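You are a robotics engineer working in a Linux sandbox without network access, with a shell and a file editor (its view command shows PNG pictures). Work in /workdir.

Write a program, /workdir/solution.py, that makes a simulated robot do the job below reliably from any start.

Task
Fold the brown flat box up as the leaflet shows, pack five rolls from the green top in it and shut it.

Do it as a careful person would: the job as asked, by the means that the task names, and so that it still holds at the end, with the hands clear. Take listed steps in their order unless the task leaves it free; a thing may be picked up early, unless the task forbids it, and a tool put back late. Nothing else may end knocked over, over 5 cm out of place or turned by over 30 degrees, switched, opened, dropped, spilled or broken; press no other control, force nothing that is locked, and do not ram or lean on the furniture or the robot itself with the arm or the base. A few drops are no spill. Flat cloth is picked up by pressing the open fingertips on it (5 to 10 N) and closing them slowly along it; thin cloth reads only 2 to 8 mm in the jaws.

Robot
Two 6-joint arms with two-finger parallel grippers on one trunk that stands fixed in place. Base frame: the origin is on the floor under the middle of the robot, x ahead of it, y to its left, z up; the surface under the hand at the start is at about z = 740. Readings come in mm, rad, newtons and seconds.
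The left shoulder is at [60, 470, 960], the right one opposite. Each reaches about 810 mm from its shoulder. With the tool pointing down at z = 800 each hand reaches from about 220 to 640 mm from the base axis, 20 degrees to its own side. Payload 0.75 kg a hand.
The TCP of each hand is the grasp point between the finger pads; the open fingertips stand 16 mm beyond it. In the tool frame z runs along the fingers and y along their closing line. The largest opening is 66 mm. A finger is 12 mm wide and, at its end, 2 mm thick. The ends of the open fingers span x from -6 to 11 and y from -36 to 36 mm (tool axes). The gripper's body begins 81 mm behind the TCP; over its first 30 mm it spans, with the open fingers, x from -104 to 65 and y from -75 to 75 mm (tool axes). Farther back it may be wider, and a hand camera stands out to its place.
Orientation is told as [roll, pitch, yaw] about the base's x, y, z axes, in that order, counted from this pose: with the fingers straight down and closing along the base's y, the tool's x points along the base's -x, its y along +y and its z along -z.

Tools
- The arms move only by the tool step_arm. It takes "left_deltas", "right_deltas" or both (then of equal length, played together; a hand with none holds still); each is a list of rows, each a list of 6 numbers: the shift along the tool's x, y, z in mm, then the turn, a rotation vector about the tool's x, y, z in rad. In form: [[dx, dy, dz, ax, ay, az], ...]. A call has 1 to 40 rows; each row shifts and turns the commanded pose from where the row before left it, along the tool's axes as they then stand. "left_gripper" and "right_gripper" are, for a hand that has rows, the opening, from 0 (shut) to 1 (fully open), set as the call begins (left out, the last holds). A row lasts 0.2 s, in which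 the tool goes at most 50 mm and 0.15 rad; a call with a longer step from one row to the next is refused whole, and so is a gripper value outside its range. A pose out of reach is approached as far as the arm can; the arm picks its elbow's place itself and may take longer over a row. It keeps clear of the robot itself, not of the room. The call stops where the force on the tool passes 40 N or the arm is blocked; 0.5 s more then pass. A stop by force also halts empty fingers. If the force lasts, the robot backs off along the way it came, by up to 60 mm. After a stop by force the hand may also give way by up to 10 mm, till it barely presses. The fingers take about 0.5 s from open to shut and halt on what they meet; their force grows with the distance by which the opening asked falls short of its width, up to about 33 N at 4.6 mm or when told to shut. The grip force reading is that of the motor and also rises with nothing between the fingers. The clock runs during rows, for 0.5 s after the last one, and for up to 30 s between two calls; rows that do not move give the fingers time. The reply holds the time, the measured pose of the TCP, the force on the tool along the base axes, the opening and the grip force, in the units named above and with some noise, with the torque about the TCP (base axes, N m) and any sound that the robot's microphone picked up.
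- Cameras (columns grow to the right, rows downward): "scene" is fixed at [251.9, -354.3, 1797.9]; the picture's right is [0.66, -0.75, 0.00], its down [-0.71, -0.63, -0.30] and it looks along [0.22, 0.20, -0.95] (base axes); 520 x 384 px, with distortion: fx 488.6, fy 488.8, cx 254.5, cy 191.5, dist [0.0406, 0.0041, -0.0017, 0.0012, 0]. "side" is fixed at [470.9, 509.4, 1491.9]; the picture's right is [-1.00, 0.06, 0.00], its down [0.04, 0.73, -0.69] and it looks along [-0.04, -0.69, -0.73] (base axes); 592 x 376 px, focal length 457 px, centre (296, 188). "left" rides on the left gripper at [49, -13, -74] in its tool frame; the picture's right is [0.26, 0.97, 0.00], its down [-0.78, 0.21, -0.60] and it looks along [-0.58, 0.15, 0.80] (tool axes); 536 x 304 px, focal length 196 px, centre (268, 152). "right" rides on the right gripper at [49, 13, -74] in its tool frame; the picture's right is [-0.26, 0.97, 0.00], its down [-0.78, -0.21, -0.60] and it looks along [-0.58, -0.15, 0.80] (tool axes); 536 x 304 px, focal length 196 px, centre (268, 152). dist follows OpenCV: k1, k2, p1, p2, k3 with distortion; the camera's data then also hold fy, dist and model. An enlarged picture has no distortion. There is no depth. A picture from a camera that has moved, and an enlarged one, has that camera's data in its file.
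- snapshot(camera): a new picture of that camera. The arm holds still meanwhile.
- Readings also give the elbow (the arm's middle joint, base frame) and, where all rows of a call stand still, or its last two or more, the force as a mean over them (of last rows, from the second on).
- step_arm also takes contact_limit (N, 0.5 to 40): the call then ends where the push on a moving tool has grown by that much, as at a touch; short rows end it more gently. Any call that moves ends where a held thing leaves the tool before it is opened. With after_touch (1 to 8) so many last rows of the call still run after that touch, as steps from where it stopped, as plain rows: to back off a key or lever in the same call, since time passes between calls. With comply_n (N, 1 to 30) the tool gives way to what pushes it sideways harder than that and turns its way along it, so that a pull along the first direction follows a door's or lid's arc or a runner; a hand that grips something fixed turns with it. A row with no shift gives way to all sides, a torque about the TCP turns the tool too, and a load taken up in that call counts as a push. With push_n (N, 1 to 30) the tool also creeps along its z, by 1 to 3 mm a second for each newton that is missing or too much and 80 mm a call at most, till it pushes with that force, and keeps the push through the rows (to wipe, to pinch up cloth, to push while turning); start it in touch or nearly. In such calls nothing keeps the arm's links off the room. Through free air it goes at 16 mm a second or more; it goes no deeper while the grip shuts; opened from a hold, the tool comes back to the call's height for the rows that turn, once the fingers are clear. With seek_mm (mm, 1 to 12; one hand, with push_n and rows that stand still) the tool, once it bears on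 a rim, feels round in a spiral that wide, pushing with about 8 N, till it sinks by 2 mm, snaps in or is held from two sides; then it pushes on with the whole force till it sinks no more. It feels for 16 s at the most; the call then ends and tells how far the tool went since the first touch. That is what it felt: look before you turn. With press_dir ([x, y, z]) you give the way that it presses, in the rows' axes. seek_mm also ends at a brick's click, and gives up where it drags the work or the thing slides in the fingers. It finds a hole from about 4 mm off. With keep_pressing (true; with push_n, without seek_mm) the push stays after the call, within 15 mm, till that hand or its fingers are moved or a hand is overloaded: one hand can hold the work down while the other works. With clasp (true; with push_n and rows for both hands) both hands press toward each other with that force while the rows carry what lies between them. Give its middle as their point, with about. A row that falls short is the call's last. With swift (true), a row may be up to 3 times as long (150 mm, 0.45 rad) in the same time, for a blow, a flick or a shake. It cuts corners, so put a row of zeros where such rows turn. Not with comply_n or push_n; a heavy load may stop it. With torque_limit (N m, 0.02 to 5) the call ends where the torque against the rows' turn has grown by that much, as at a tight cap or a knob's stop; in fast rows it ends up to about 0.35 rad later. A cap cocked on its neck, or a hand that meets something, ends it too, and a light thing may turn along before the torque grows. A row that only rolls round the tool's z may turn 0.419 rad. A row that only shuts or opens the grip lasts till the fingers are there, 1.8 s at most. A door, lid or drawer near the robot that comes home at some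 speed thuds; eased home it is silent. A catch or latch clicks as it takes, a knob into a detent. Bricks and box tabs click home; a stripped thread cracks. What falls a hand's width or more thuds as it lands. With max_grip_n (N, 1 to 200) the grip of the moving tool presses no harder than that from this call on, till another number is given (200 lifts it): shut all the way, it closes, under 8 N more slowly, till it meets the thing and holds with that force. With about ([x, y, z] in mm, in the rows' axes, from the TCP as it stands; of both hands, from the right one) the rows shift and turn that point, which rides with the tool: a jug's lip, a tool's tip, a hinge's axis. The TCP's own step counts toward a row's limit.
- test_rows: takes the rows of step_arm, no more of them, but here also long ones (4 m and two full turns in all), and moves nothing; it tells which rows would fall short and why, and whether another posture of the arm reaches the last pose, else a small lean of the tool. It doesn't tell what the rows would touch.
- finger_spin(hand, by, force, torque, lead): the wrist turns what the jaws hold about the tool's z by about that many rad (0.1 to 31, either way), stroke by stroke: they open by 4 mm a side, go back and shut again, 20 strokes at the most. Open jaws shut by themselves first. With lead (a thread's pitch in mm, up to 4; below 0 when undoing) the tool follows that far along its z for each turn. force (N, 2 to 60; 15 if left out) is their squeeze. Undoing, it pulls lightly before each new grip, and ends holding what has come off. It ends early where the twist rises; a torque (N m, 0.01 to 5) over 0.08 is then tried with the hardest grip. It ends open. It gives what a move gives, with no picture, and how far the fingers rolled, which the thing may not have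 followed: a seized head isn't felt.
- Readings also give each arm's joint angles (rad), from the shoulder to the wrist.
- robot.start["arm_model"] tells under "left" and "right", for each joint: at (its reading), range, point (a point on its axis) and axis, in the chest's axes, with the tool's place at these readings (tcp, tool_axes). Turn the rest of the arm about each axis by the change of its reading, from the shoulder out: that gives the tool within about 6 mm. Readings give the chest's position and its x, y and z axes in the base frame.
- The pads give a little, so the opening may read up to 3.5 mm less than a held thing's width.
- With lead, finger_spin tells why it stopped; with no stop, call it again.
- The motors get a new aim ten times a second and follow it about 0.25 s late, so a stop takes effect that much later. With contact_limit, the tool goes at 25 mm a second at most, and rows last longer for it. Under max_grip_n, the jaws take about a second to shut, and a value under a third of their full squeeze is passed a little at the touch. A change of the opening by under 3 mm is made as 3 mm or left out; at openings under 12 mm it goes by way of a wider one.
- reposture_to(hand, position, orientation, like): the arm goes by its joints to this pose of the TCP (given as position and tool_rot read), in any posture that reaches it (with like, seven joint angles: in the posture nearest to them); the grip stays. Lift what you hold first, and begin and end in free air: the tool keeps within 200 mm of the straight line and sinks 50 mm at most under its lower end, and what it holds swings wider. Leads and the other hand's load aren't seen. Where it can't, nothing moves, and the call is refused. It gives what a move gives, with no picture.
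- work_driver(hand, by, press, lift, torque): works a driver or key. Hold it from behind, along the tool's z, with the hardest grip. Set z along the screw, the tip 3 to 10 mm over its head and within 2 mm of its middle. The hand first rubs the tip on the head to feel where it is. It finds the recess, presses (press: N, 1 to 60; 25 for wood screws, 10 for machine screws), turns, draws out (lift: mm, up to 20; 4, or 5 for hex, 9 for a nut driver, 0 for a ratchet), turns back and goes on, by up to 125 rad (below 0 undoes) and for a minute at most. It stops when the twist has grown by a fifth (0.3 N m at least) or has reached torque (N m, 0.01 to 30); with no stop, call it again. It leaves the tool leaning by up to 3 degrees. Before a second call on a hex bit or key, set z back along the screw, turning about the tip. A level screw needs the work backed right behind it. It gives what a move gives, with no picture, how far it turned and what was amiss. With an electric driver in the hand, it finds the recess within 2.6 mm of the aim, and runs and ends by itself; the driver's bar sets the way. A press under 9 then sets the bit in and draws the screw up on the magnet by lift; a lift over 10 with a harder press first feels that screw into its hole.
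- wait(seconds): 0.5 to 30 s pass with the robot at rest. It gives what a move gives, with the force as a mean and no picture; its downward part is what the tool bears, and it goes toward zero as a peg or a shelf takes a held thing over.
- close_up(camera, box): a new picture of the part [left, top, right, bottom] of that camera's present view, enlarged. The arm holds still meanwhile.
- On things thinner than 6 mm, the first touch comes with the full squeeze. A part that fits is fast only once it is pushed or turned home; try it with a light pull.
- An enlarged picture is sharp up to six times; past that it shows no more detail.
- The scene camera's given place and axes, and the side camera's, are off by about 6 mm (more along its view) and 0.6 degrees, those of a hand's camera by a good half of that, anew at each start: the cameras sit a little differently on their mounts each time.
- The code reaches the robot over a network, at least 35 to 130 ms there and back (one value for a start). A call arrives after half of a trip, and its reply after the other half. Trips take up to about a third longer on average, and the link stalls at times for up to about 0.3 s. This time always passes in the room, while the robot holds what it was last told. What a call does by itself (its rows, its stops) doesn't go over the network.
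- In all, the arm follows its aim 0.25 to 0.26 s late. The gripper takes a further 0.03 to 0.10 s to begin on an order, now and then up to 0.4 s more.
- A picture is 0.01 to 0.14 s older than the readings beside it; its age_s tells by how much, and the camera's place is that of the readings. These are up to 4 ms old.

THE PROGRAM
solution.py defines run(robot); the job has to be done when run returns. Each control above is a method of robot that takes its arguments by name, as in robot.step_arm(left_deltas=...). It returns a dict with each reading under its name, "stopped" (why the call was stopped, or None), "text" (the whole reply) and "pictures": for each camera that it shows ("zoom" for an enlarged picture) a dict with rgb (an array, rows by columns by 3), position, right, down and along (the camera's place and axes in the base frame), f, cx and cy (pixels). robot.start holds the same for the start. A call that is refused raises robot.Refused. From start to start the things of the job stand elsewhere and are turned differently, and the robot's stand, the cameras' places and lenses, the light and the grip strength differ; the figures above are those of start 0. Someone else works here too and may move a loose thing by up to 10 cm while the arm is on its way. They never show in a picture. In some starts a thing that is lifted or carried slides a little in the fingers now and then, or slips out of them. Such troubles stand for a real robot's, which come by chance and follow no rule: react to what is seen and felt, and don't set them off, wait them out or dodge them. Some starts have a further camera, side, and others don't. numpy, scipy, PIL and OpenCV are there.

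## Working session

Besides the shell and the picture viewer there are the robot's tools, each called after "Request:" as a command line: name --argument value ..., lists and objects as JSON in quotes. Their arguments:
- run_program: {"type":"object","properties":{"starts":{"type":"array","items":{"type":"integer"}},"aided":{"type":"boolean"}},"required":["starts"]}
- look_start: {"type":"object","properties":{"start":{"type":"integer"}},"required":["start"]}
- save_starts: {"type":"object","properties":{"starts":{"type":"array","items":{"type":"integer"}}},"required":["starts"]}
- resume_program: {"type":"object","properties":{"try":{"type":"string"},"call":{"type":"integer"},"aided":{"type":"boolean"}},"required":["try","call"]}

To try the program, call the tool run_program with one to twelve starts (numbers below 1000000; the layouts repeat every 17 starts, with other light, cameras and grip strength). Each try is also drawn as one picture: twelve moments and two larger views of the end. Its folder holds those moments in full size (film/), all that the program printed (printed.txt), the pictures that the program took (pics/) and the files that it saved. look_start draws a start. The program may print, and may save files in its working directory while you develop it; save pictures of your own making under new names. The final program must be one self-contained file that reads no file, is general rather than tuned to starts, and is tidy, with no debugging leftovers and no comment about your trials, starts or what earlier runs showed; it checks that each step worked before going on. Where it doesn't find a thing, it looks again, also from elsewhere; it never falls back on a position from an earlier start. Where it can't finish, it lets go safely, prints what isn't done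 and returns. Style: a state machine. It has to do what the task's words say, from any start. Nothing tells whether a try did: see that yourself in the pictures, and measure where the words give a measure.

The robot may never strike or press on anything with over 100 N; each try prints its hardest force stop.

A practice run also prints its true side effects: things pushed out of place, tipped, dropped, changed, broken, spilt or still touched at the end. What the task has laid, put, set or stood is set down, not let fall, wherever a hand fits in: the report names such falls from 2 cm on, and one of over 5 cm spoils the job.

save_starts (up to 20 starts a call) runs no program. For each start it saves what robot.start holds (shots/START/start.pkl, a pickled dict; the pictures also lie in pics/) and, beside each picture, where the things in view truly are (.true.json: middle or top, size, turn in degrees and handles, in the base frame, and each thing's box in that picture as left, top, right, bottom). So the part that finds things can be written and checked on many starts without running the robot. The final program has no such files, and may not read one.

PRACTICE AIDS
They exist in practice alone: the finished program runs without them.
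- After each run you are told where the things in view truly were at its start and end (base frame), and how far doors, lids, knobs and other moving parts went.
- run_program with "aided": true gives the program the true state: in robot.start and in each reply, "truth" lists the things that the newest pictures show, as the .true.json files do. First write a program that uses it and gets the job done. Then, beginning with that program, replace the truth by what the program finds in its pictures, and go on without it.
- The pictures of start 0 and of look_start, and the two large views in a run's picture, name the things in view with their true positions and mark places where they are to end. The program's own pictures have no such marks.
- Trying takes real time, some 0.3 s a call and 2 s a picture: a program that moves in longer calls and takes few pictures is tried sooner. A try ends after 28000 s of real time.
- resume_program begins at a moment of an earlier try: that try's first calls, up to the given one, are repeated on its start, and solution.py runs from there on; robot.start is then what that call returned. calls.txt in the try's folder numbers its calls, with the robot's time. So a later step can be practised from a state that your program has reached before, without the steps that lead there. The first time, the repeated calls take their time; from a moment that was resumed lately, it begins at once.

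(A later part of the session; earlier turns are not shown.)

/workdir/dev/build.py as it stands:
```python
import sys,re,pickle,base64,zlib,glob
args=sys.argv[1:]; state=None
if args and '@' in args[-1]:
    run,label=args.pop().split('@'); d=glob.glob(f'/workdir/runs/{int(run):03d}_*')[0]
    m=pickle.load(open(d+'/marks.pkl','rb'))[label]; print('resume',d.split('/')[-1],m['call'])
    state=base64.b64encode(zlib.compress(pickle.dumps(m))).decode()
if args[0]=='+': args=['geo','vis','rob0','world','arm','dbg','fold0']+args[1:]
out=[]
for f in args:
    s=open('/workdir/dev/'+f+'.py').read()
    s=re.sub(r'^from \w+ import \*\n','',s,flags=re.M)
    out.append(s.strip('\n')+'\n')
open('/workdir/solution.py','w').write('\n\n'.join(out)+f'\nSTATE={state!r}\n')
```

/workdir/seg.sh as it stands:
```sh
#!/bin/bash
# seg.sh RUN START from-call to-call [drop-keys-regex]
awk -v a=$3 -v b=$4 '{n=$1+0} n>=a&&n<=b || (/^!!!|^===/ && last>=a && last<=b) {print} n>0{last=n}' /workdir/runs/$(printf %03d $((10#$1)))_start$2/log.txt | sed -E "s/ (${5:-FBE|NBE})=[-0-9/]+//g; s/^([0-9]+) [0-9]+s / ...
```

```bash
cd /workdir && grep MARK runs/138_start256/log.txt | tr '\n' ' '; a=$(grep -oP "MARK lip_over.\K\d+" runs/138_start256/log.txt); ./seg.sh 138 256 $((a+4)) $((a+62)) "FBE|NBE|NFE|FFE|FS|NS" 150 | grep -vE "side" | sed -E 's/ box [-0-9 ]+//'; a=$(grep -oP "MARK lock.\K\d+" runs/138_start257/log.txt); ./seg.sh 138 257 $((a-22)) $((a+14)) "FBE|NBE|NFE|FFE|FS|NS" 150 | grep -vE "side"| sed -E 's/ box [-0-9 ]+//'
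```

```text
=== MARK survey.0 real 0 === MARK clear.16 real 16 === MARK near_side.106 real 72 === MARK far_side.185 real 136 === MARK lip.288 real 216 === MARK back_ears.349 real 265 === MARK front_ears.395 real 315 === MARK front_wall.433 real 358 === MARK lip_over.442 real 373 === MARK lock.480 real 408 === MARK lid_flaps.499 real 425 === MARK to_rolls.745 real 634 === MARK back_wall.756 real 642 === MARK pack.774 real 668 === MARK shut.853 real 720 === MARK check.887 real 773 450 roll_lip_over L2 tip -31,210,22 miss 4,3,2 w4 g0 F-7,7,6 | front=42 inner=19 rim=12
451 roll_lip_over L1 tip -32,210,18 miss 3,2,-2 w4 g0 F2,-1,3 | front=42 inner=19 rim=12
452 roll_lip_over L13 tip -35,150,53 miss 0,1,-0 w4 g0 F-0,1,-8 | front=42 inner=19 rim=12
453 fold_to L22 tip -33,81,77 miss 2,4,-4 w3 g0 F-9,11,3 | front=87 inner=19 rim=13
454 fold_to L1 tip -35,76,81 miss -0,-0,0 w3 g0 F4,-2,-5 | front=88 inner=20 rim=13
455 fold_to L8 tip -35,77,62 miss 0,1,3 w50 g0 F-10,14,8 | front=90 inner=39 rim=27
456 fold_to L1 tip -35,76,59 miss 0,-1,1 w50 g0 F-10,14,10 | front=91 inner=40 rim=30
457 fold_to L3 tip -31,72,57 miss 4,-1,9 w50 g0 F-13,20,15 | front=91 inner=41 rim=34
458 fold_to L1 tip -31,72,56 miss 4,-1,8 w50 g0 F-8,18,19 | front=91 inner=42 rim=35
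469 SEE right roll_lip_over ok clash 0.01 0.3s.1 err [-5.6 -5.  -0.1] rim=51/47 inner=60/45
470 lead L5 tip -49,69,50 miss 8,3,2 w38 g2 F-2,9,9 | front=91 inner=52 rim=45
471 lead L3 tip -49,67,49 miss 8,1,11 w36 g0 F-8,16,18 | front=91 inner=60 rim=42
472 lead L3 tip -53,68,38 miss 4,1,7 w34 g2 F2,-3,2 | front=90 inner=93 rim=34[held thing]
474 lead L1 tip -55,68,33 miss 2,1,2 w33 g3 F7,-9,14 | front=88 inner=99 rim=37
475 lead L3 tip -59,70,26 miss -2,1,-1 w29 g5 F1,4,15 | front=89 inner=106 rim=42
476 lead L2 tip -62,74,17 miss -5,2,-6 w22 g7 F-2,10,13 | front=89 inner=112 rim=50
477 lead L2 tip -66,79,11 miss -9,1,-10 w8 g20 F-4,11,10 | front=90 inner=122 rim=58
478 squeeze L1 tip -66,79,12 miss -9,1,-12 w15 g3 F-1,5,-2 | front=90 inner=121 rim=52
479 squeeze L1 tip -64,79,17 miss -7,1,-7 w15 g3 F1,-1,-7 | front=90 inner=120 rim=52UP 745 2 
480 squeeze L3 tip -63,79,19 miss -6,0,-5 w8 g24 F-1,2,-1 | front=90 inner=121 rim=58UP 749 1 
=== MARK lock.480 real 408
481 press_tabs_home R8 tip 88,66,105 miss 0,-1,4 w66 g0 F-15,-13,-0 | front=90 inner=121 rim=59UP 750 1 
482 SEE right press_tabs_home ok clash 0.05 0.1s.2 err [-2.8 -5.4 -0.2] rim=64/59 inner=110/121
483 press_tabs_home R7 tip 89,80,67 miss 1,0,3 w0 g18 F-13,-14,4 | front=90 inner=120 rim=59UP 750 1 
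484 press_tabs_home R1 tip 90,81,66 miss 2,2,3 w0 g18 F2,2,6 | front=90 inner=120 rim=60UP 750 2 
485 press_tabs_home R1 tip 90,80,64 miss 2,1,0 w0 g17 F-4,-5,4 | front=90 inner=120 rim=60UP 749 3 
486 press_tabs_home R1 tip 89,80,63 miss 1,1,-0 w0 g18 F4,3,4 | front=90 inner=120 rim=60UP 749 3 
487 press_tabs_home R8 tip 90,81,60 miss 2,1,4 w0 g18 F5,7,14 | front=90 inner=119 rim=60UP 749 4 
488 press_tabs_home R7 tip 90,79,60 miss 2,-0,4 w0 g18 F7,13,21 | front=90 inner=119 rim=61UP 749 4 
489 work_walls L4 tip -55,82,10 miss -6,3,-13 w9 g24 F-4,12,3 | front=90 inner=114 rim=65
490 work_walls L4 tip -56,83,10 miss -7,3,-14 w13 g23 F-6,20,4 | front=90 inner=109 rim=71
491 work_walls L2 tip -56,83,10 miss -7,2,-14 w20 g0 F1,2,1 | front=90 inner=102 rim=77
492 work_walls L3 tip -57,79,15 miss -8,2,-8 w20 g0 F8,-17,-7 | front=90 inner=100 rim=79[heard: click, click]
493 work_walls L3 tip -57,79,15 miss -8,2,-8 w8 g23 F9,-18,-2 | front=90 inner=100 rim=80
494 press_tabs_home R7 tip 84,55,118 miss -0,2,7 w0 g18 F14,15,-3 | front=90 inner=100 rim=80
495 press_tabs_home R2 tip 89,21,119 miss 1,1,4 w0 g18 F14,12,-3 | front=90 inner=100 rim=80
496 let_front_go L2 tip -57,79,16 miss -8,2,-7 w34 g0 F3,-6,-6 | front=90 inner=101 rim=78
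497 let_front_go L3 tip -56,76,81 miss -7,-1,-7 w34 g0 F-1,2,-7 | front=90 inner=101 rim=78
498 look_at_front L8 tip -52,122,120 miss -7,-2,-4 w66 g0 F12,-15,-2 | front=90 inner=101 rim=78
499 SEE left look_at_front ok clash 0.01 0.6s.2 err [-4.7 -5.6 -0.2] front=89/90 rim=82/78 inner=98/101
=== MARK lid_flaps.499 real 425
500 park L16 tip -130,508,241 miss -7,-1,-3 w66 g0 F12,-2,2 | front=90 inner=101 rim=78
501 bring R26 tip -106,0,81 miss 1,0,-0 w40 g0 F1,2,4 | front=90 inner=101 rim=78
502 SEE right bring ok clash 0.02 0.1s.0 err [-3.5 -4.2  0. ] rim=82/78
503 bring R4 tip -104,-1,38 miss 3,-1,2 w40 g0 F0,1,5 | front=90 inner=101 rim=78
504 bring R1 tip -105,-1,35 miss 2,-1,-1 w40 g0 F6,12,-4 | front=90 inner=101 rim=78
454 SEE right roll_lip_over ok clash 0.01 0.3s.8 err [-3.4 -4.5 -0.8] rim=51/78 inner=40/10
455 lead L6 tip -52,67,50 miss 5,2,2 w38 g1 F2,1,-4 | front=89 inner=7 rim=83
456 lead L3 tip -53,68,38 miss 4,2,0 w35 g1 F-6,12,10 | front=89 inner=18 rim=98
457 lead L3 tip -54,68,31 miss 3,1,0 w32 g2 F-5,11,8 | front=90 inner=34 rim=98
458 lead L3 tip -55,69,26 miss 2,0,-1 w28 g2 F-3,11,8 | front=90 inner=48 rim=98
459 lead L2 tip -55,70,25 miss 2,-3,2 w20 g23 F3,-6,1 | front=90 inner=62 rim=97[held thing]
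461 lead L1 tip -55,70,25 miss 2,-3,2 w20 g22 F5,-5,14 | front=89 inner=62 rim=97
462 lead L2 tip -59,73,25 miss -2,-5,4 w20 g23 F-0,5,13 | front=89 inner=62 rim=97
463 squeeze L1 tip -61,77,18 miss -4,-1,-6 w27 g2 F3,-7,-1 | front=89 inner=60 rim=96
464 squeeze L1 tip -61,79,18 miss -4,1,-5 w27 g3 F2,-6,-2 | front=89 inner=60 rim=96
465 squeeze L3 tip -59,78,24 miss -2,-0,1 w19 g27 F3,-8,1 | front=89 inner=79 rim=86UP 745 2 
466 lead L4 tip -66,75,6 miss -9,6,-12 w29 g2 F-5,19,10 | front=90 inner=67 rim=92
467 lead L3 tip -63,73,11 miss -6,-0,-5 w34 g9 F-6,15,8 | front=90 inner=69 rim=91UP 743 1 
468 lead L3 tip -59,76,20 miss -2,-5,9 w10 g27 F2,-8,1 | front=90 inner=111 rim=69UP 746 3 
469 squeeze L5 tip -62,80,18 miss -5,2,-5 w16 g0 F7,-17,-5 | front=90 inner=108 rim=70
470 squeeze L1 tip -60,79,21 miss -3,1,-3 w16 g0 F2,-4,-5 | front=90 inner=108 rim=70
471 squeeze L3 tip -59,78,22 miss -2,0,-2 w8 g27 F-1,-0,-0 | front=90 inner=110 rim=70
=== MARK lock.471 real 428
472 press_tabs_home R8 tip 90,71,115 miss 2,4,14 w66 g0 F-16,-14,-1 | front=90 inner=110 rim=70UP 743 0 
473 SEE right press_tabs_home FAIL clash 0.45 0.1s.8 err [15.6 -4.5  0.2] 
473 SEE right press_tabs_home ok clash 0.02 0.1s.4 err [-3.  -3.6 -0.4] rim=65/70
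474 press_tabs_home R8 tip 90,82,72 miss 2,3,8 w0 g21 F4,4,3 | front=90 inner=110 rim=70UP 745 0 
475 press_tabs_home R1 tip 87,80,64 miss -1,1,1 w0 g21 F-3,-3,2 | front=90 inner=110 rim=70UP 745 0 
476 press_tabs_home R8 tip 87,81,60 miss -1,2,3 w0 g21 F7,9,11 | front=90 inner=110 rim=70UP 744 1 
477 press_tabs_home R7 tip 86,81,59 miss -2,1,3 w0 g21 F12,18,20 | front=90 inner=110 rim=70UP 744 2 
478 work_walls L4 tip -42,78,20 miss -3,-1,-3 w9 g27 F-1,11,9 | front=90 inner=102 rim=78
479 work_walls L4 tip -42,78,20 miss -3,-2,-4 w11 g27 F-2,14,8 | front=90 inner=98 rim=83[heard: click, click]
480 press_tabs_home R7 tip 86,57,127 miss 2,2,15 w0 g21 F14,14,-2 | front=90 inner=98 rim=83
481 press_tabs_home R2 tip 91,23,128 miss 3,3,12 w0 g21 F14,12,-2 | front=90 inner=98 rim=83
482 let_front_go L2 tip -45,82,11 miss -6,2,-12 w35 g0 F-2,5,2 | front=90 inner=97 rim=82
483 let_front_go L4 tip -45,80,83 miss -6,0,-6 w35 g0 F-0,4,-7 | front=90 inner=97 rim=82
484 look_at_front L8 tip -50,123,121 miss -5,-0,-3 w66 g0 F10,-15,-1 | front=90 inner=97 rim=82
485 SEE left look_at_front ok clash 0.01 0.5s.3 err [-6.9 -3.6 -0.3] front=90/90 rim=81/82 inner=98/97
=== MARK lid_flaps.485 real 441
```

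```bash
cd /workdir; ls; ls runs | tail -3; wc -l src/*.py; cat build.py
```

```text
build.py
dev
ed.py
l.sh
last.sh
lip.sh
lip2.py
lk.py
lo.sh
lock.sh
mock.py
mock_extra.py
p.sh
passes.py
pic.py
pics
pk.sh
r.sh
runs
seg.sh
shots
shut.sh
solution.py
src
src_070
src_082
src_101
src_103
src_115
src_122
src_128
src_137
start0
sum.sh
tmp
v.sh
138_start261
138_start262
138_start263
   274 src/1_geometry.py
   380 src/2_vision.py
   119 src/3_world.py
   237 src/4_rig.py
   222 src/5_moves.py
   861 src/6_job.py
   118 src/dev.py
    20 src/x1.py
  2231 total
#!/usr/bin/env python3
"""build.py final | dev [RUN@label] [K=V ...]"""
import sys,glob,pickle,base64,zlib,os
args=sys.argv[1:]
parts=[open(f).read().strip('\n') for f in sorted(glob.glob('/workdir/src/[0-9]_*.py'))]
src='\n\n\n'.join(parts)+'\n'
open('/workdir/tmp/sol.py','w').write(src)
if not args: sys.exit()
if args[0]=='dev':
    state=None; opts={}; ms=[]
    for a in args[1:]:
        if '=' in a: k,v=a.split('=',1); opts[k]=v
        elif '@' in a:
            run,label=a.split('@'); run,_,st=run.partition('/'); d=glob.glob(f'/workdir/runs/{int(run):03d}_'+(f'start{st}' if st else '*'))[0]
            marks=pickle.load(open(d+'/marks.pkl','rb'))
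            key=[k for k in marks if k==label] or [k for k in marks if k.startswith(label)]
            m=marks[key[0]]; print('resume',d.split('/')[-1],key[0],m['call'])
            ms.append(m); state=base64.b64encode(zlib.compress(pickle.dumps(ms))).decode()
    src+=f'\n\nSTATE={state!r}\nOPTS={opts!r}\n'+open('/workdir/src/dev.py').read()
    if 'extra' in opts: src+='\n\n'+open('/workdir/src/'+opts['extra']+'.py').read()
open('/workdir/solution.py','w').write(src)
```

```bash
cd /workdir; cat src/1_geometry.py src/2_vision.py
```

```text
"""Folds a flat mailer box, packs five rolls into it and shuts it.

The box's frame has its origin under the middle of the base panel. Its x runs to the "far" side wall and its y to the
front wall. Folds are in degrees from flat, lengths in mm.
"""
import collections
import contextlib
import copy
import math
import re

import cv2
import numpy as np
from scipy.spatial.transform import Rotation


class Setback(Exception):
    """A step did not go as it should."""


# ---------------------------------------------------------------------------------------------------------- frames

DOWN = np.diag([-1.0, 1.0, -1.0])
EX, EY, EZ = np.eye(3)
TABLE_Z = 740.0


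def vec(*xs):
    return np.array(xs, float)


def unit(v):
    return np.asarray(v, float) / np.linalg.norm(v)


def sin(degrees):
    return math.sin(math.radians(degrees))


def cos(degrees):
    return math.cos(math.radians(degrees))


def xz(degrees):
    return vec(cos(degrees), 0, sin(degrees))


def bearing(v):
    return math.degrees(math.atan2(v[1], v[0]))


def nearest(points, to, within=math.inf):
    """The point nearest to another, or that one itself if none lies within a distance of it."""
    near = [point for point in points if np.linalg.norm(point - to) < within]
    return min(near, key=lambda point: np.linalg.norm(point - to), default=to)


def turn(rotvec):
    return cv2.Rodrigues(np.asarray(rotvec, float))[0]


def turn_deg(axis, degrees):
    return turn(unit(axis) * math.radians(degrees))


def rotvec_of(rot):
    return Rotation.from_matrix(rot).as_rotvec()


def frame(rot=None, pos=None):
    t = np.eye(4)
    if rot is not None:
        t[:3, :3] = rot
    if pos is not None:
        t[:3, 3] = pos
    return t


def inverse(t):
    return frame(t[:3, :3].T, -t[:3, :3].T @ t[:3, 3])


def apply(t, points):
    return np.asarray(points, float) @ t[:3, :3].T + t[:3, 3]


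def about(point, rot):
    point = np.asarray(point, float)
    return frame(rot, point - rot @ point)


def shift(*xyz):
    return frame(pos=vec(*xyz))


def nudge(x):
    return frame(turn(x[3:6]), x[:3])


def on_table(x, y, yaw=0.0):
    return frame(turn(EZ * yaw), vec(x, y, TABLE_Z))


def between(a, b, t):
    return frame(a[:3, :3] @ turn(t * rotvec_of(a[:3, :3].T @ b[:3, :3])), a[:3, 3] + t * (b[:3, 3] - a[:3, 3]))


def apart(a, b):
    """Distance and angle between two poses."""
    d = inverse(a) @ b
    return np.linalg.norm(d[:3, 3]), math.degrees(np.linalg.norm(rotvec_of(d[:3, :3])))


def spaced(poses, step, twist):
    """The path through the poses, without the first, in steps of at most so many mm and rad."""
    out = []
    for a, b in zip(poses, poses[1:]):
        mm, degrees = apart(a, b)
        n = max(1, math.ceil(max(mm / step, math.radians(degrees) / twist) - 1e-6))
        out += [between(a, b, (i + 1) / n) for i in range(n)]
    return out


# ------------------------------------------------------------------------------------------------------------- box

CARD, HALF = 2.7, 1.35
WALL, RIM, LID = 52.9, 7.0, 153.8
FLAP_LENGTH = {"near side": 53.2, "far side": 53.2, "near wing": 44.7, "far wing": 44.7, "tuck": 45.1, "rim": 57.5}
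ROLL_RADIUS, ROLL_HEIGHT, ROLLS = 27.0, 20.0, 5


def mirrored(half):
    return half + [(-x, y) for x, y in reversed(half)]


def make_panels():
    """For each panel of the flat blank: its parent, a point of its crease, the crease's axis and its outline."""
    panels = {
        "base": (None, (0, 0), (1, 0), mirrored([(106.5, -81.6), (106.5, 81.6)])),
        "front": ("base", (0, 81.6), (1, 0), mirrored([(108.0, 81.6), (108.0, 134.5)])),
        "rim": ("front", (0, 134.5), (1, 0), mirrored([(103.8, 134.5), (103.8, 141.5)])),
        "inner": ("rim", (0, 141.5), (1, 0), mirrored([(103.6, 141.5), (100.9, 192.0)])),
        "back": ("base", (0, -81.6), (-1, 0), mirrored([(106.6, -134.4), (106.6, -81.6)])),
        "lid": ("back", (0, -134.4), (-1, 0), mirrored([(102.6, -288.4), (102.6, -134.4)])),
        "tuck": ("lid", (0, -288.2), (-1, 0), mirrored([(85.8, -333.3), (97.6, -288.2)])),
    }
    wall = [(106.5, -79.0), (159.7, -79.0), (159.7, 79.0), (106.5, 79.0)]
    ear = [(109.7, 78.2), (157.7, 78.2), (157.7, 118.2), (147.7, 137.9), (109.7, 137.9)]
    wing = [(102.2, -280.9), (146.9, -264.1), (146.9, -190.6), (138.1, -173.0), (129.2, -159.5), (120.2, -149.6),
            (111.3, -143.5), (102.2, -141.3)]
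    for s, side in ((1, "far"), (-1, "near")):
        panels[side + " side"] = ("base", (s * 106.5, 0), (0, -s), [(s * x, y) for x, y in wall][::s])
        for e, end in ((1, "front"), (-1, "back")):
            outline = [(s * x, e * y) for x, y in ear][::s * e]
            panels[f"{side} {end} ear"] = (side + " side", (0, e * 78.2), (e, 0), outline)
        panels[side + " wing"] = ("lid", (s * 102.2, 0), (0, -s), [(s * x, y) for x, y in wing][::s])
    return panels


PANELS = make_panels()
HINGES = [name for name in PANELS if name != "base"]
CORNERS = {name: np.array([(x, y, z) for z in (-CARD / 2, CARD / 2) for x, y in panel[3]])
           for name, panel in PANELS.items()}


def panel_frames(folds):
    frames = {"base": shift(0, 0, CARD / 2)}
    for name in HINGES:
        parent, point, axis, _ = PANELS[name]
        frames[name] = frames[parent] @ about(vec(*point, 0), turn(vec(*axis, 0) * math.radians(folds.get(name, 0))))
    return frames


def carried_by(hinges):
    """The panels that move with these hinges."""
    moving = set(hinges)
    for name in HINGES:
        if PANELS[name][0] in moving:
            moving.add(name)
    return moving


def crease_frame(name, along=0.0):
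    """A frame on a crease of the flat blank: x points out over the flap, z up."""
    _, point, axis, _ = PANELS[name]
    a = vec(*axis, 0)
    return frame(np.column_stack([np.cross(EZ, a), -a, EZ]), vec(*point, CARD / 2) + np.abs(a) * along)


# ------------------------------------------------------------------------------------------------------------- arm

UPPER, FORE, HAND, CROOK, SHOULDER_STOP = 305.9, 300.0, 199.7, 0.1974, 1.2217
SHOULDER = {"left": vec(60, 470, 960), "right": vec(60, -470, 960)}
OPEN = 66.0
TIP = vec(2.6, 0, 16.0)


def arm_frames(hand, q):
    """Frames of the six links; the last is the TCP."""
    s = 1.0 if hand == "right" else -1.0
    t1 = frame(turn(EZ * s * q[0]), SHOULDER[hand])
    t2 = t1 @ frame(turn(EY * q[1]))
    t3 = t2 @ shift(UPPER * math.sin(CROOK), 0, UPPER * math.cos(CROOK)) @ frame(turn(EY * q[2]))
    t4 = t3 @ shift(0, 0, FORE) @ frame(turn(EZ * s * q[3]))
    t5 = t4 @ frame(turn(EY * q[4]))
    t6 = t5 @ frame(turn(EZ * s * q[5])) @ shift(0, 0, HAND)
    return t1, t2, t3, t4, t5, t6


def wrist_from_shoulder(hand, tool):
    return tool[:3, 3] - HAND * tool[:3, 2] - SHOULDER[hand]


def joints_for(hand, tool, near=None):
    """Joint angles for a pose of the TCP, or None where it is out of reach."""
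    s = 1.0 if hand == "right" else -1.0
    w = wrist_from_shoulder(hand, tool)
    d = np.linalg.norm(w)
    if not 60 < d < UPPER + FORE - 0.5:
        return None
    azimuth = math.atan2(w[1], w[0])
    lean = math.atan2(math.hypot(w[0], w[1]), w[2]) - math.acos((UPPER ** 2 + d * d - FORE ** 2) / (2 * UPPER * d))
    bend = math.pi - math.acos((UPPER ** 2 + FORE ** 2 - d * d) / (2 * UPPER * FORE))
    r = (turn(EZ * azimuth) @ turn(EY * (lean + bend))).T @ tool[:3, :3]
    pitch = math.acos(np.clip(r[2, 2], -1, 1))
    options = []
    for k in (1, -1):
        roll = math.atan2(k * r[1, 2], k * r[0, 2])
        spin = math.atan2(k * r[2, 1], -k * r[2, 0])
        options.append(vec(s * azimuth, lean - CROOK, bend + CROOK, s * roll, k * pitch, s * spin))
    if near is None:
        return options[0]
    return min(options, key=lambda q: np.abs(q - near)[3:].sum())


def jacobian(hand, q):
    """Shift and turn of the TCP for each radian of each joint."""
    s = 1.0 if hand == "right" else -1.0
    links = arm_frames(hand, q)
    columns = []
    for link, axis in zip(links, (s * EZ, EY, EY, s * EZ, EY, s * EZ)):
        a = link[:3, :3] @ axis
        columns.append(np.concatenate([np.cross(a, links[-1][:3, 3] - link[:3, 3]), a]))
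    return np.array(columns).T


def pointing(tip, toward=0.0, tilt=0.0, spin=0.0):
    """The tool with the middle of its fingertips at a point, tilted toward a bearing and spun round its own axis."""
    rot = turn_deg(EZ, toward) @ turn_deg(-EY, tilt) @ turn_deg(EZ, spin) @ DOWN
    return frame(rot, np.asarray(tip, float) - rot @ TIP)


def spare_reach(hand, tool):
    """How much farther the arm could stretch at a pose."""
    w = wrist_from_shoulder(hand, tool)
    d = np.linalg.norm(w)
    short = min(max(math.acos(w[2] / d) - CROOK - SHOULDER_STOP, 0), 1)
    return UPPER * math.cos(short) + math.sqrt(FORE ** 2 - (UPPER * math.sin(short)) ** 2) - d


def is_handy(hand, tool, spare):
    """Whether the arm reaches a pose with so much to spare and with its wrist bent."""
    return spare_reach(hand, tool) > spare and joints_for(hand, tool)[4] > 0.15


def within_reach(hand, tool, spare=14.0):
    """The pose, tilted about its fingertips as far as the arm needs to get there."""
    tip = apply(tool, TIP)
    axis = np.cross(tip - SHOULDER[hand], EZ)
    for tilt in range(46):
        tilted = about(tip, turn_deg(axis, tilt)) @ tool
        if spare_reach(hand, tilted) > spare:
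            return tilted
    return None
# -------------------------------------------------------------------------------------------------------- pictures

CARD_HUE, TOP_HUE = vec(0.175, -0.275), vec(-0.29, -0.17)


def ramp(values, low, high):
    return np.clip((values - low) / (high - low), 0, 1)


def colour_cast(hues, cast):
    """By how much a picture's hues (log red and log blue over green) lie off those of the card and the green top.
    It goes on from what is known of its camera's cast, if anything is."""
    offsets = hues[:, None] - (TOP_HUE, CARD_HUE)

    def likelihood(guess):
        top, card = (np.linalg.norm(offsets[::4] - guess, axis=2) < 0.05).sum(0)
        return top * (card + 15) * math.exp(-40 * guess @ guess)

    if cast is None:
        cast = max(level_grid((-0.3, -0.3), (0.31, 0.31), 0.03, 0)[..., :2].reshape(-1, 2), key=likelihood)
    for radius in (0.09, 0.06):
        near = offsets[np.linalg.norm(offsets - cast, axis=2) < radius]
        cast = np.median(near, 0) if len(near) > 60 else cast
    return cast


class View:
    """One picture with its camera. Its layer `card` is 1 on brown card, -1 on the green top and 0 elsewhere."""

    def __init__(self, name, picture, cast=None):
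        self.name = name
        right, down = unit(picture["right"]), np.asarray(picture["down"], float)
        down = unit(down - right * (down @ right))
        self.given = frame(np.column_stack([right, down, np.cross(right, down)]), picture["position"])
        self.pose, self.joints, self.box = self.given, None, None
        self.f = vec(picture["f"], picture.get("fy", picture["f"]))
        self.centre = vec(picture["cx"], picture["cy"]) - 0.5
        self.dist = np.asarray(picture.get("dist", np.zeros(5)), float)
        self.size = picture["rgb"].shape[1::-1]
        smooth = cv2.GaussianBlur(picture["rgb"].astype(np.float32), (0, 0), 0.8) + 4.0
        self.light = np.ascontiguousarray(smooth[..., 1])
        self.white = np.log(np.minimum(smooth[..., 0], smooth[..., 2]))
        hues = np.log(smooth[..., ::2] / self.light[..., None])
        self.cast = colour_cast(hues[::4, ::4][self.light[::4, ::4] > 50], cast)
        red, blue = np.moveaxis(hues - self.cast.astype(np.float32), 2, 0)
        self.tone = red - blue
        self.card = (ramp(red, 0.03, 0.09) * ramp(-blue, 0.11, 0.18) - ramp(-red, 0.08, 0.15)) * ramp(self.light, 14, 26)
        self.shade = np.log(self.light + 15)
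        self.hidden = np.zeros(self.size[::-1], np.uint8)

    def hide(self, tool, width):
        """Leaves a gripper's fingers out of what is taken for the box."""
        for side in (1, -1):
            rails = np.stack([finger_section(side, width, back) for back in (-2, 100)], 1)
            corners = np.vstack([clipped(rail) for rail in apply(inverse(self.pose) @ tool, rails)])
            if len(corners) >= 3:
                fill_hull(self.hidden, self.pixels(corners))

    def pixels(self, points):
        """Pixel places of points given in the camera's frame."""
        xy = points[..., :2] / np.maximum(points[..., 2:], 1.0)
        if self.dist.any():
            k1, k2, p1, p2, k3 = self.dist[:5]
            r2 = np.minimum((xy ** 2).sum(-1), 1.0)
            x, y = xy[..., 0], xy[..., 1]
            g = 1 + r2 * (k1 + r2 * (k2 + r2 * k3))
            xy = np.stack([x * g + 2 * p1 * x * y + p2 * (r2 + 2 * x * x),
                           y * g + p1 * (r2 + 2 * y * y) + 2 * p2 * x * y], -1)
        return xy * self.f + self.centre

    def project(self, points):
        return self.pixels(apply(inverse(self.pose), points))

    def inside(self, pixels, margin=1.0):
        return ((pixels > margin) & (pixels < vec(*self.size) - 1 - margin)).all(-1)

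    def shows(self, pixels, margin=1.0):
        return self.inside(pixels, margin) & (self.sample(self.hidden, pixels) == 0)

    @staticmethod
    def sample(layer, pixels):
        p = np.clip(pixels, -9, 9999).astype(np.float32)
        rows = p.reshape(len(p), -1, 2)
        values = cv2.remap(layer, rows[..., 0], rows[..., 1], cv2.INTER_LINEAR, borderMode=cv2.BORDER_REPLICATE)
        return values.reshape(p.shape[:-1])

    def from_above(self, layer, grid):
        """A layer's values at a grid of points, and which of them are in the picture."""
        at = self.project(grid)
        return self.sample(layer, at), self.inside(at) & (apply(inverse(self.pose), grid)[..., 2] > 0)


def finger_section(side, width, back):
    """The corners of a finger, with some room round it, so far behind its tip (tool frame)."""
    return np.array([(x, side * (width / 2 + y), TIP[2] - back)
                     for x in (-3 - 0.35 * back, 8 + 0.22 * back) for y in (-1 + 0.05 * back, 4 + 0.46 * back)])


def level_grid(low, high, cell, z):
    x, y = np.meshgrid(np.arange(low[0], high[0], cell), np.arange(low[1], high[1], cell), indexing="ij")
    return np.dstack([x, y, np.full(x.shape, z)])


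def on_panel(name, points):
    """Which points of a panel's plane lie within its outline."""
    corners = np.array(PANELS[name][3], float)
    sides, to = np.roll(corners, -1, 0) - corners, points[:, None, :2] - corners
    return (sides[:, 0] * to[..., 1] > sides[:, 1] * to[..., 0]).all(1)


def make_edges(name, spacing=4.0):
    """Points along a panel's edges, the edge's direction there, and whether it is cut rather than creased."""
    corners = np.array(PANELS[name][3], float)
    points, ways = [], []
    for a, b in zip(corners, np.roll(corners, -1, 0)):
        count = int(np.linalg.norm(b - a) / spacing)
        for i in range(count):
            point = a + (b - a) * (i + 0.5) / count
            on_tab = name == "inner" and point[1] > 190 and 38 < abs(point[0]) < 78
            if not on_tab:
                points.append([*point, 0.0])
                ways.append([*unit(b - a), 0.0])
    points, ways = np.array(points), np.array(ways)
    return points, ways, ~np.any([on_panel(other, points + 2 * np.cross(ways, EZ)) for other in PANELS], 0)


EDGES = {name: make_edges(name) for name in PANELS}


def clipped(polygon, depth=8.0):
    """The part of a polygon that lies before the camera."""
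    if polygon[:, 2].min() >= depth:
        return polygon
    out = []
    for a, b in zip(polygon, np.roll(polygon, -1, 0)):
        if a[2] >= depth:
            out.append(a)
        if (a[2] >= depth) != (b[2] >= depth):
            out.append(a + (b - a) * (depth - a[2]) / (b[2] - a[2]))
    return np.array(out).reshape(-1, 3)


def fill_hull(mask, pixels):
    cv2.fillConvexPoly(mask, cv2.convexHull((np.clip(pixels, -8000, 8000) * 8).astype(np.int32)), 1, shift=3)


def box_mask(view, box_in_camera, frames, panels=PANELS):
    mask = np.zeros(view.size[::-1], np.uint8)
    for name in panels:
        faces = np.split(apply(box_in_camera @ frames[name], CORNERS[name]), 2)
        corners = np.vstack([clipped(face) for face in faces])
        if len(corners) >= 3:
            fill_hull(mask, view.pixels(corners))
    return mask


def edges_in_view(view, name, panel_in_camera):
    """A panel's edge points in the picture: on the panel, their pixels, normals there, and pixels for a mm."""
    points, ways, _ = EDGES[name]
    placed = apply(panel_in_camera, points)
    at = view.pixels(placed)
    keep = (placed[:, 2] > 25) & view.shows(at, 3)
    along = (view.pixels(apply(panel_in_camera, points + ways)) - at)[keep]
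    normals = along[:, ::-1] * (1, -1) / np.maximum(np.linalg.norm(along, axis=1), 1e-6)[:, None]
    return points[keep], at[keep], normals, view.f[0] / placed[keep, 2]


def card_edges(view, at, normals, halves):
    """How far along each normal, within so many pixels, brown card gives way to green or grey; nan where it doesn't."""
    index, rows = np.arange(49), np.arange(len(at))
    steps = np.outer(halves, np.linspace(-1, 1, 49))
    lines = at[:, None] + normals[:, None] * steps[..., None]
    tone, card, light = (view.sample(layer, lines) for layer in (view.tone, view.card, view.light))
    seen = view.shows(lines, 0)
    ahead = index + 2 * np.clip(np.round(62 / halves), 1, 14).astype(int)[:, None]
    beyond = rows[:, None], np.minimum(ahead, 48)
    ground = ((card < -0.3) | ((np.abs(tone) < 0.15) & (light > 60))) & seen
    drop = tone - tone[beyond]
    good = (drop > 0.3) & (card > 0.5) & seen & ground[beyond] & (ahead <= 48)
    j = np.argmax(np.where(good, drop - 0.1 * np.abs(index + ahead - 48) / 24, -9), 1)
    part = np.clip((tone - tone[beyond][rows, j, None]) / np.maximum(drop[rows, j, None], 0.3), 0, 1)
    part = part * ((index >= j[:, None]) & (index <= ahead[rows, j, None]))
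    return np.where(good[rows, j], steps[rows, j] + (part.sum(1) - 0.5) * halves / 24, np.nan)


class Outline:
    """The points where the card is seen to end against the green top, near the model's outline."""

    def __init__(self, view, box_in_camera, frames, reach, panels):
        self.view, self.groups = view, []
        mask = box_mask(view, box_in_camera, frames)
        for name in panels:
            placed = box_in_camera @ frames[name]
            points, middle, normals, scales = edges_in_view(view, name, placed)
            for normal in (normals, -normals) if len(points) else ():
                rise = ((view.pixels(apply(placed, points + EZ)) - middle) * normal).sum(1)
                edge = points + np.outer(np.sign(rise), EZ) * CARD / 2
                at = view.pixels(apply(placed, edge))
                beyond = at[:, None] + normal[:, None] * (1.5 + np.outer(scales, [0.5, 2.0, 4.0]))[..., None]
                free = view.sample(mask, beyond).max(1) == 0
                if free.any():
                    offsets = card_edges(view, at, normal, np.maximum(reach * scales, 2.0) + 3.0)
                    found = free & np.isfinite(offsets)
                    if found.any():
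                        self.groups.append((name, edge[found], (at + normal * offsets[:, None])[found],
                                            (normal / np.maximum(scales, 1.5)[:, None])[found]))
        self.count = sum(len(group[1]) for group in self.groups)

    def misfit(self, box_in_camera, frames):
        return np.concatenate([((self.view.pixels(apply(box_in_camera @ frames[name], points)) - at) * normals).sum(1)
                               for name, points, at, normals in self.groups])


def outline_clash(view, box_in_camera, frames):
    """The share of the model's outline at which the picture shows green within it or card outside it."""
    mask = box_mask(view, box_in_camera, frames)
    agree = clash = 0
    for name in PANELS:
        _, at, normals, scales = edges_in_view(view, name, box_in_camera @ frames[name])
        if len(at):
            step = normals * (2 + 4 * scales)[:, None]
            probes = np.stack([at + step, at - step], 1)
            within = view.sample(mask, probes) > 0
            seen = view.sample(view.card, probes) * np.where(within, 1, -1)
            seen = seen[(within[:, 0] != within[:, 1]) & view.shows(probes).all(1)]
            agree += (seen > 0.5).all(1).sum()
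            clash += (seen < -0.5).any(1).sum()
    return (clash + 2) / (agree + clash + 2)


def edge_support(view, box_in_camera, frames, panels=PANELS, play=1.0):
    """How much of these panels' edges the picture shows within `play` mm of the model's, and how much it lacks."""
    placed = {name: box_in_camera @ frames[name] for name in PANELS}
    points = np.vstack([apply(placed[name], EDGES[name][0]) for name in panels])
    ways = np.vstack([EDGES[name][1] @ placed[name][:3, :3].T for name in panels])
    cut = np.concatenate([EDGES[name][2] for name in panels])
    at = view.pixels(points)
    visible = (points[:, 2] > 25) & view.shows(at, 3)
    for name in PANELS:
        into = inverse(placed[name])
        eye, local = into[:3, 3], apply(into, points)
        behind = local[:, 2] * np.sign(eye[2]) < -1.0
        through = eye + (local - eye) * (eye[2] / np.where(behind, eye[2] - local[:, 2], 1))[:, None]
        visible &= ~(behind & on_panel(name, through))
    if not visible.any():
        return np.zeros(2)
    along = (view.pixels(points + ways) - at)[visible]
    length = np.maximum(np.linalg.norm(along, axis=1), 1e-6)
    normals = along[:, ::-1] * (1, -1) / length[:, None]
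    halves = (HALF + play) * view.f[0] / points[visible, 2] + 0.5
    lines = at[visible, None] + normals[:, None] * np.outer(halves, np.linspace(-1, 1, 9))[..., None]
    (shade, tone, card), (shade2, tone2, card2) = (
        [view.sample(layer, lines + k * normals[:, None]) for layer in (view.shade, view.tone, view.card)]
        for k in (-1.2, 1.2))
    step = np.maximum(ramp(np.abs(shade - shade2), 0.06, 0.16), ramp(np.abs(tone - tone2), 0.12, 0.3))
    found = (step * (np.maximum(card, card2) > 0.4) * (np.minimum(shade, shade2) > 3.75)).max(1)
    known = cut[visible] & (np.abs(card) > 0.4).all(1) & (np.abs(card2) > 0.4).all(1)
    _, cell = np.unique(at[visible] // 8 @ (1, 1000), return_inverse=True)
    crowding = np.maximum(np.bincount(cell, np.minimum(length, 2.5))[cell] / 2.5, 1)
    return np.array([found, known * (1 - found)]) @ (np.minimum(length, 1) / crowding)


def likeness(view, box_in_camera, frames, panels=PANELS, play=1.0):
    """A score for the edges that the model shares with the picture, and for the card rather than green it covers."""
    covered = view.card[box_mask(view, box_in_camera, frames) > view.hidden].sum()
    scale = view.f[0] / (view.given[2, 3] - TABLE_Z)
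    return edge_support(view, box_in_camera, frames, panels, play) @ (1, -0.7) + covered / scale ** 2 / 80


def likely_folds(sights, folds, options, count=4):
    """The few options for some folds, unlike each other, whose edges the pictures show best."""
    moving = carried_by(options[0])
    scores = [sum(likeness(*sight, panel_frames({**folds, **option}), moving, 2.0) for sight in sights)
              for option in options]
    chosen = []
    for index in np.argsort(scores)[::-1]:
        option = options[index]
        if len(chosen) < count and all(max(abs(option[name] - other[name]) for name in option) > 8 for other in chosen):
            chosen.append(option)
    return chosen


def find_box(view, folds, near, yaws):
    """Place and yaw at which the box's shape best fits the card that a fixed camera sees, and how well."""
    cell, half = 4.0, 96
    grid = level_grid((-60, -900), (960, 560), cell, TABLE_Z)
    card, seen = view.from_above(view.card, grid)
    card = (card * seen).astype(np.float32)
    frames, eye = panel_frames(folds), view.pose[:3, 3]
    best = (-np.inf, None)
    for yaw in yaws:
        shape = np.zeros((2 * half + 1, 2 * half + 1), np.uint8)
        for name in PANELS:
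            rays = apply(on_table(*near, yaw) @ frames[name], CORNERS[name]) - eye
            shadow = (eye + rays * (TABLE_Z - eye[2]) / rays[:, 2:])[:, :2]
            fill_hull(shape, ((shadow - near) / cell + half)[:, ::-1])
        around = cv2.dilate(shape, np.ones((13, 13), np.uint8)) - shape
        score = cv2.filter2D(card, -1, (shape / shape.sum() - around / around.sum()).astype(np.float32) / 2,
                             borderType=cv2.BORDER_CONSTANT)
        i, j = np.unravel_index(np.argmax(score), score.shape)
        best = max(best, (score[i, j], (*grid[i, j, :2], yaw)), key=lambda entry: entry[0])
    return vec(*best[1]), best[0]


def find_rolls(view, low, high, floor=TABLE_Z, cell=1.5):
    """Middles of the white rolls that lie flat between two corners, the clearest first."""
    grid = level_grid(np.subtract(low, 40), np.add(high, 40), cell, floor + ROLL_HEIGHT)
    white, seen = view.from_above(view.white, grid)
    card, _ = view.from_above(view.card, grid)
    offsets = level_grid((-39, -39), (39.1, 39.1), cell, 0)
    radius, angle = np.hypot(offsets[..., 0], offsets[..., 1]), np.arctan2(offsets[..., 1], offsets[..., 0])

    def mean(layer, inner, outer, part=True):
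        area = ((radius >= inner) & (radius < outer) & part).astype(np.float32)
        return cv2.filter2D(layer.astype(np.float32), -1, area / area.sum(), borderType=cv2.BORDER_CONSTANT)

    ring = np.sort([mean(white, 16, 26, np.cos(angle - k * math.pi / 4) > 0.92) for k in range(8)], 0)[1]
    contrast = np.minimum(ring - mean(white, 0, 10), ring - mean(white, 29, 37))
    valid = (mean(seen, 0, 37) > 0.99) & (mean(np.abs(card), 29, 39) > 0.3)
    sharp = np.where(valid & (contrast > 0.3), mean(white, 21, 27) - mean(white, 27.5, 33), 0)
    rolls = []
    while sharp.max() > 0.15:
        middle = grid[np.unravel_index(np.argmax(sharp), sharp.shape)]
        distance = np.linalg.norm(grid - middle, axis=2)
        weights = np.where(distance < 5, np.maximum(sharp - 0.85 * sharp.max(), 0), 0)
        rolls.append(np.tensordot(weights, grid[..., :2], 2) / weights.sum())
        sharp[distance < 45] = 0
    return rolls


def fingertip_outline(side, width):
    """Points on the outline of one fingertip as its hand camera sees it, with the outline's direction (tool frame)."""
    a, b, c = (vec(x, side * (width / 2 + y), TIP[2]) for x, y in ((-2.1, 0), (7.2, 0), (7.2, 3.1)))
    from_a, from_c = vec(-0.35, side * 0.1, -1), vec(0.22, side * 0.39, -1)
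    backs = np.arange(3, 30, 2.5)
    points = [a + (b - a) * t for t in (0.25, 0.4, 0.6, 0.75)]
    points += [a + from_a * t for t in backs] + [c + from_c * t for t in backs]
    return np.array(points), np.array([EX] * 4 + [-from_a] * len(backs) + [from_c] * len(backs))


def robust_step(misfit, jac, x, centre, prior, scale, noise=0.0):
    """Least squares with Cauchy weights and a Gaussian prior, linear about x; gives the estimate and its information."""
    y = x
    for _ in range(4):
        r = misfit + jac @ (y - x)
        w = 1 / (1 + (r / scale) ** 2) / max(scale, noise) ** 2
        info = jac.T @ (jac * w[:, None]) + prior
        y = y - np.linalg.solve(info, jac.T @ (w * r) + prior @ (y - centre))
    return y, info


def fit_mount(view, mount, width):
    """The hand camera's true place on the tool, from where it sees the open fingertips; None if it doesn't see them."""
    x, sigma = np.zeros(6), vec(2.5, 2.5, 4, 0.005, 0.005, 0.005)
    for reach in (14, 8, 4, 2, 2):
        into, found = inverse(mount @ nudge(x)), []
        steps = np.arange(-reach - 3, reach + 3.01, 0.25)
        for side in (1, -1):
            points, ways = fingertip_outline(side, width)
            at = view.pixels(apply(into, points))
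            along = view.pixels(apply(into, points + ways)) - at
            normals = side * along[:, ::-1] * (1, -1) / np.linalg.norm(along, axis=1)[:, None]
            lines = view.sample(view.light, at[:, None] + normals[:, None] * steps[:, None])
            for point, pixel, normal, line in zip(points, at, normals, lines):
                dark, bright = line[:-20], line[20:]
                score = np.where((dark < 0.55 * bright) & (dark < 70), (bright - dark) / (dark + 20), 0)
                j = int(np.argmax(score))
                if score[j] > 0.6:
                    part = np.clip((bright[j] - line[j:j + 21]) / (bright[j] - dark[j]), 0, 1)
                    found.append((point, pixel + normal * (steps[j] + (part.sum() - 0.5) * 0.25), normal))
        if len(found) < 30:
            return None
        points, pixels, normals = (np.array(column) for column in zip(*found))

        def misfit(y):
            return ((view.pixels(apply(inverse(mount @ nudge(y)), points)) - pixels) * normals).sum(1)

        jac = np.column_stack([(misfit(x + e) - misfit(x)) / e.sum() for e in np.diag(sigma * 1e-3)])
        x, _ = robust_step(misfit(x), jac, x, np.zeros(6), np.diag(sigma ** -2), reach / 5)
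    return mount @ nudge(x) if (np.abs(misfit(x)) < 0.5).sum() >= 36 else None
```

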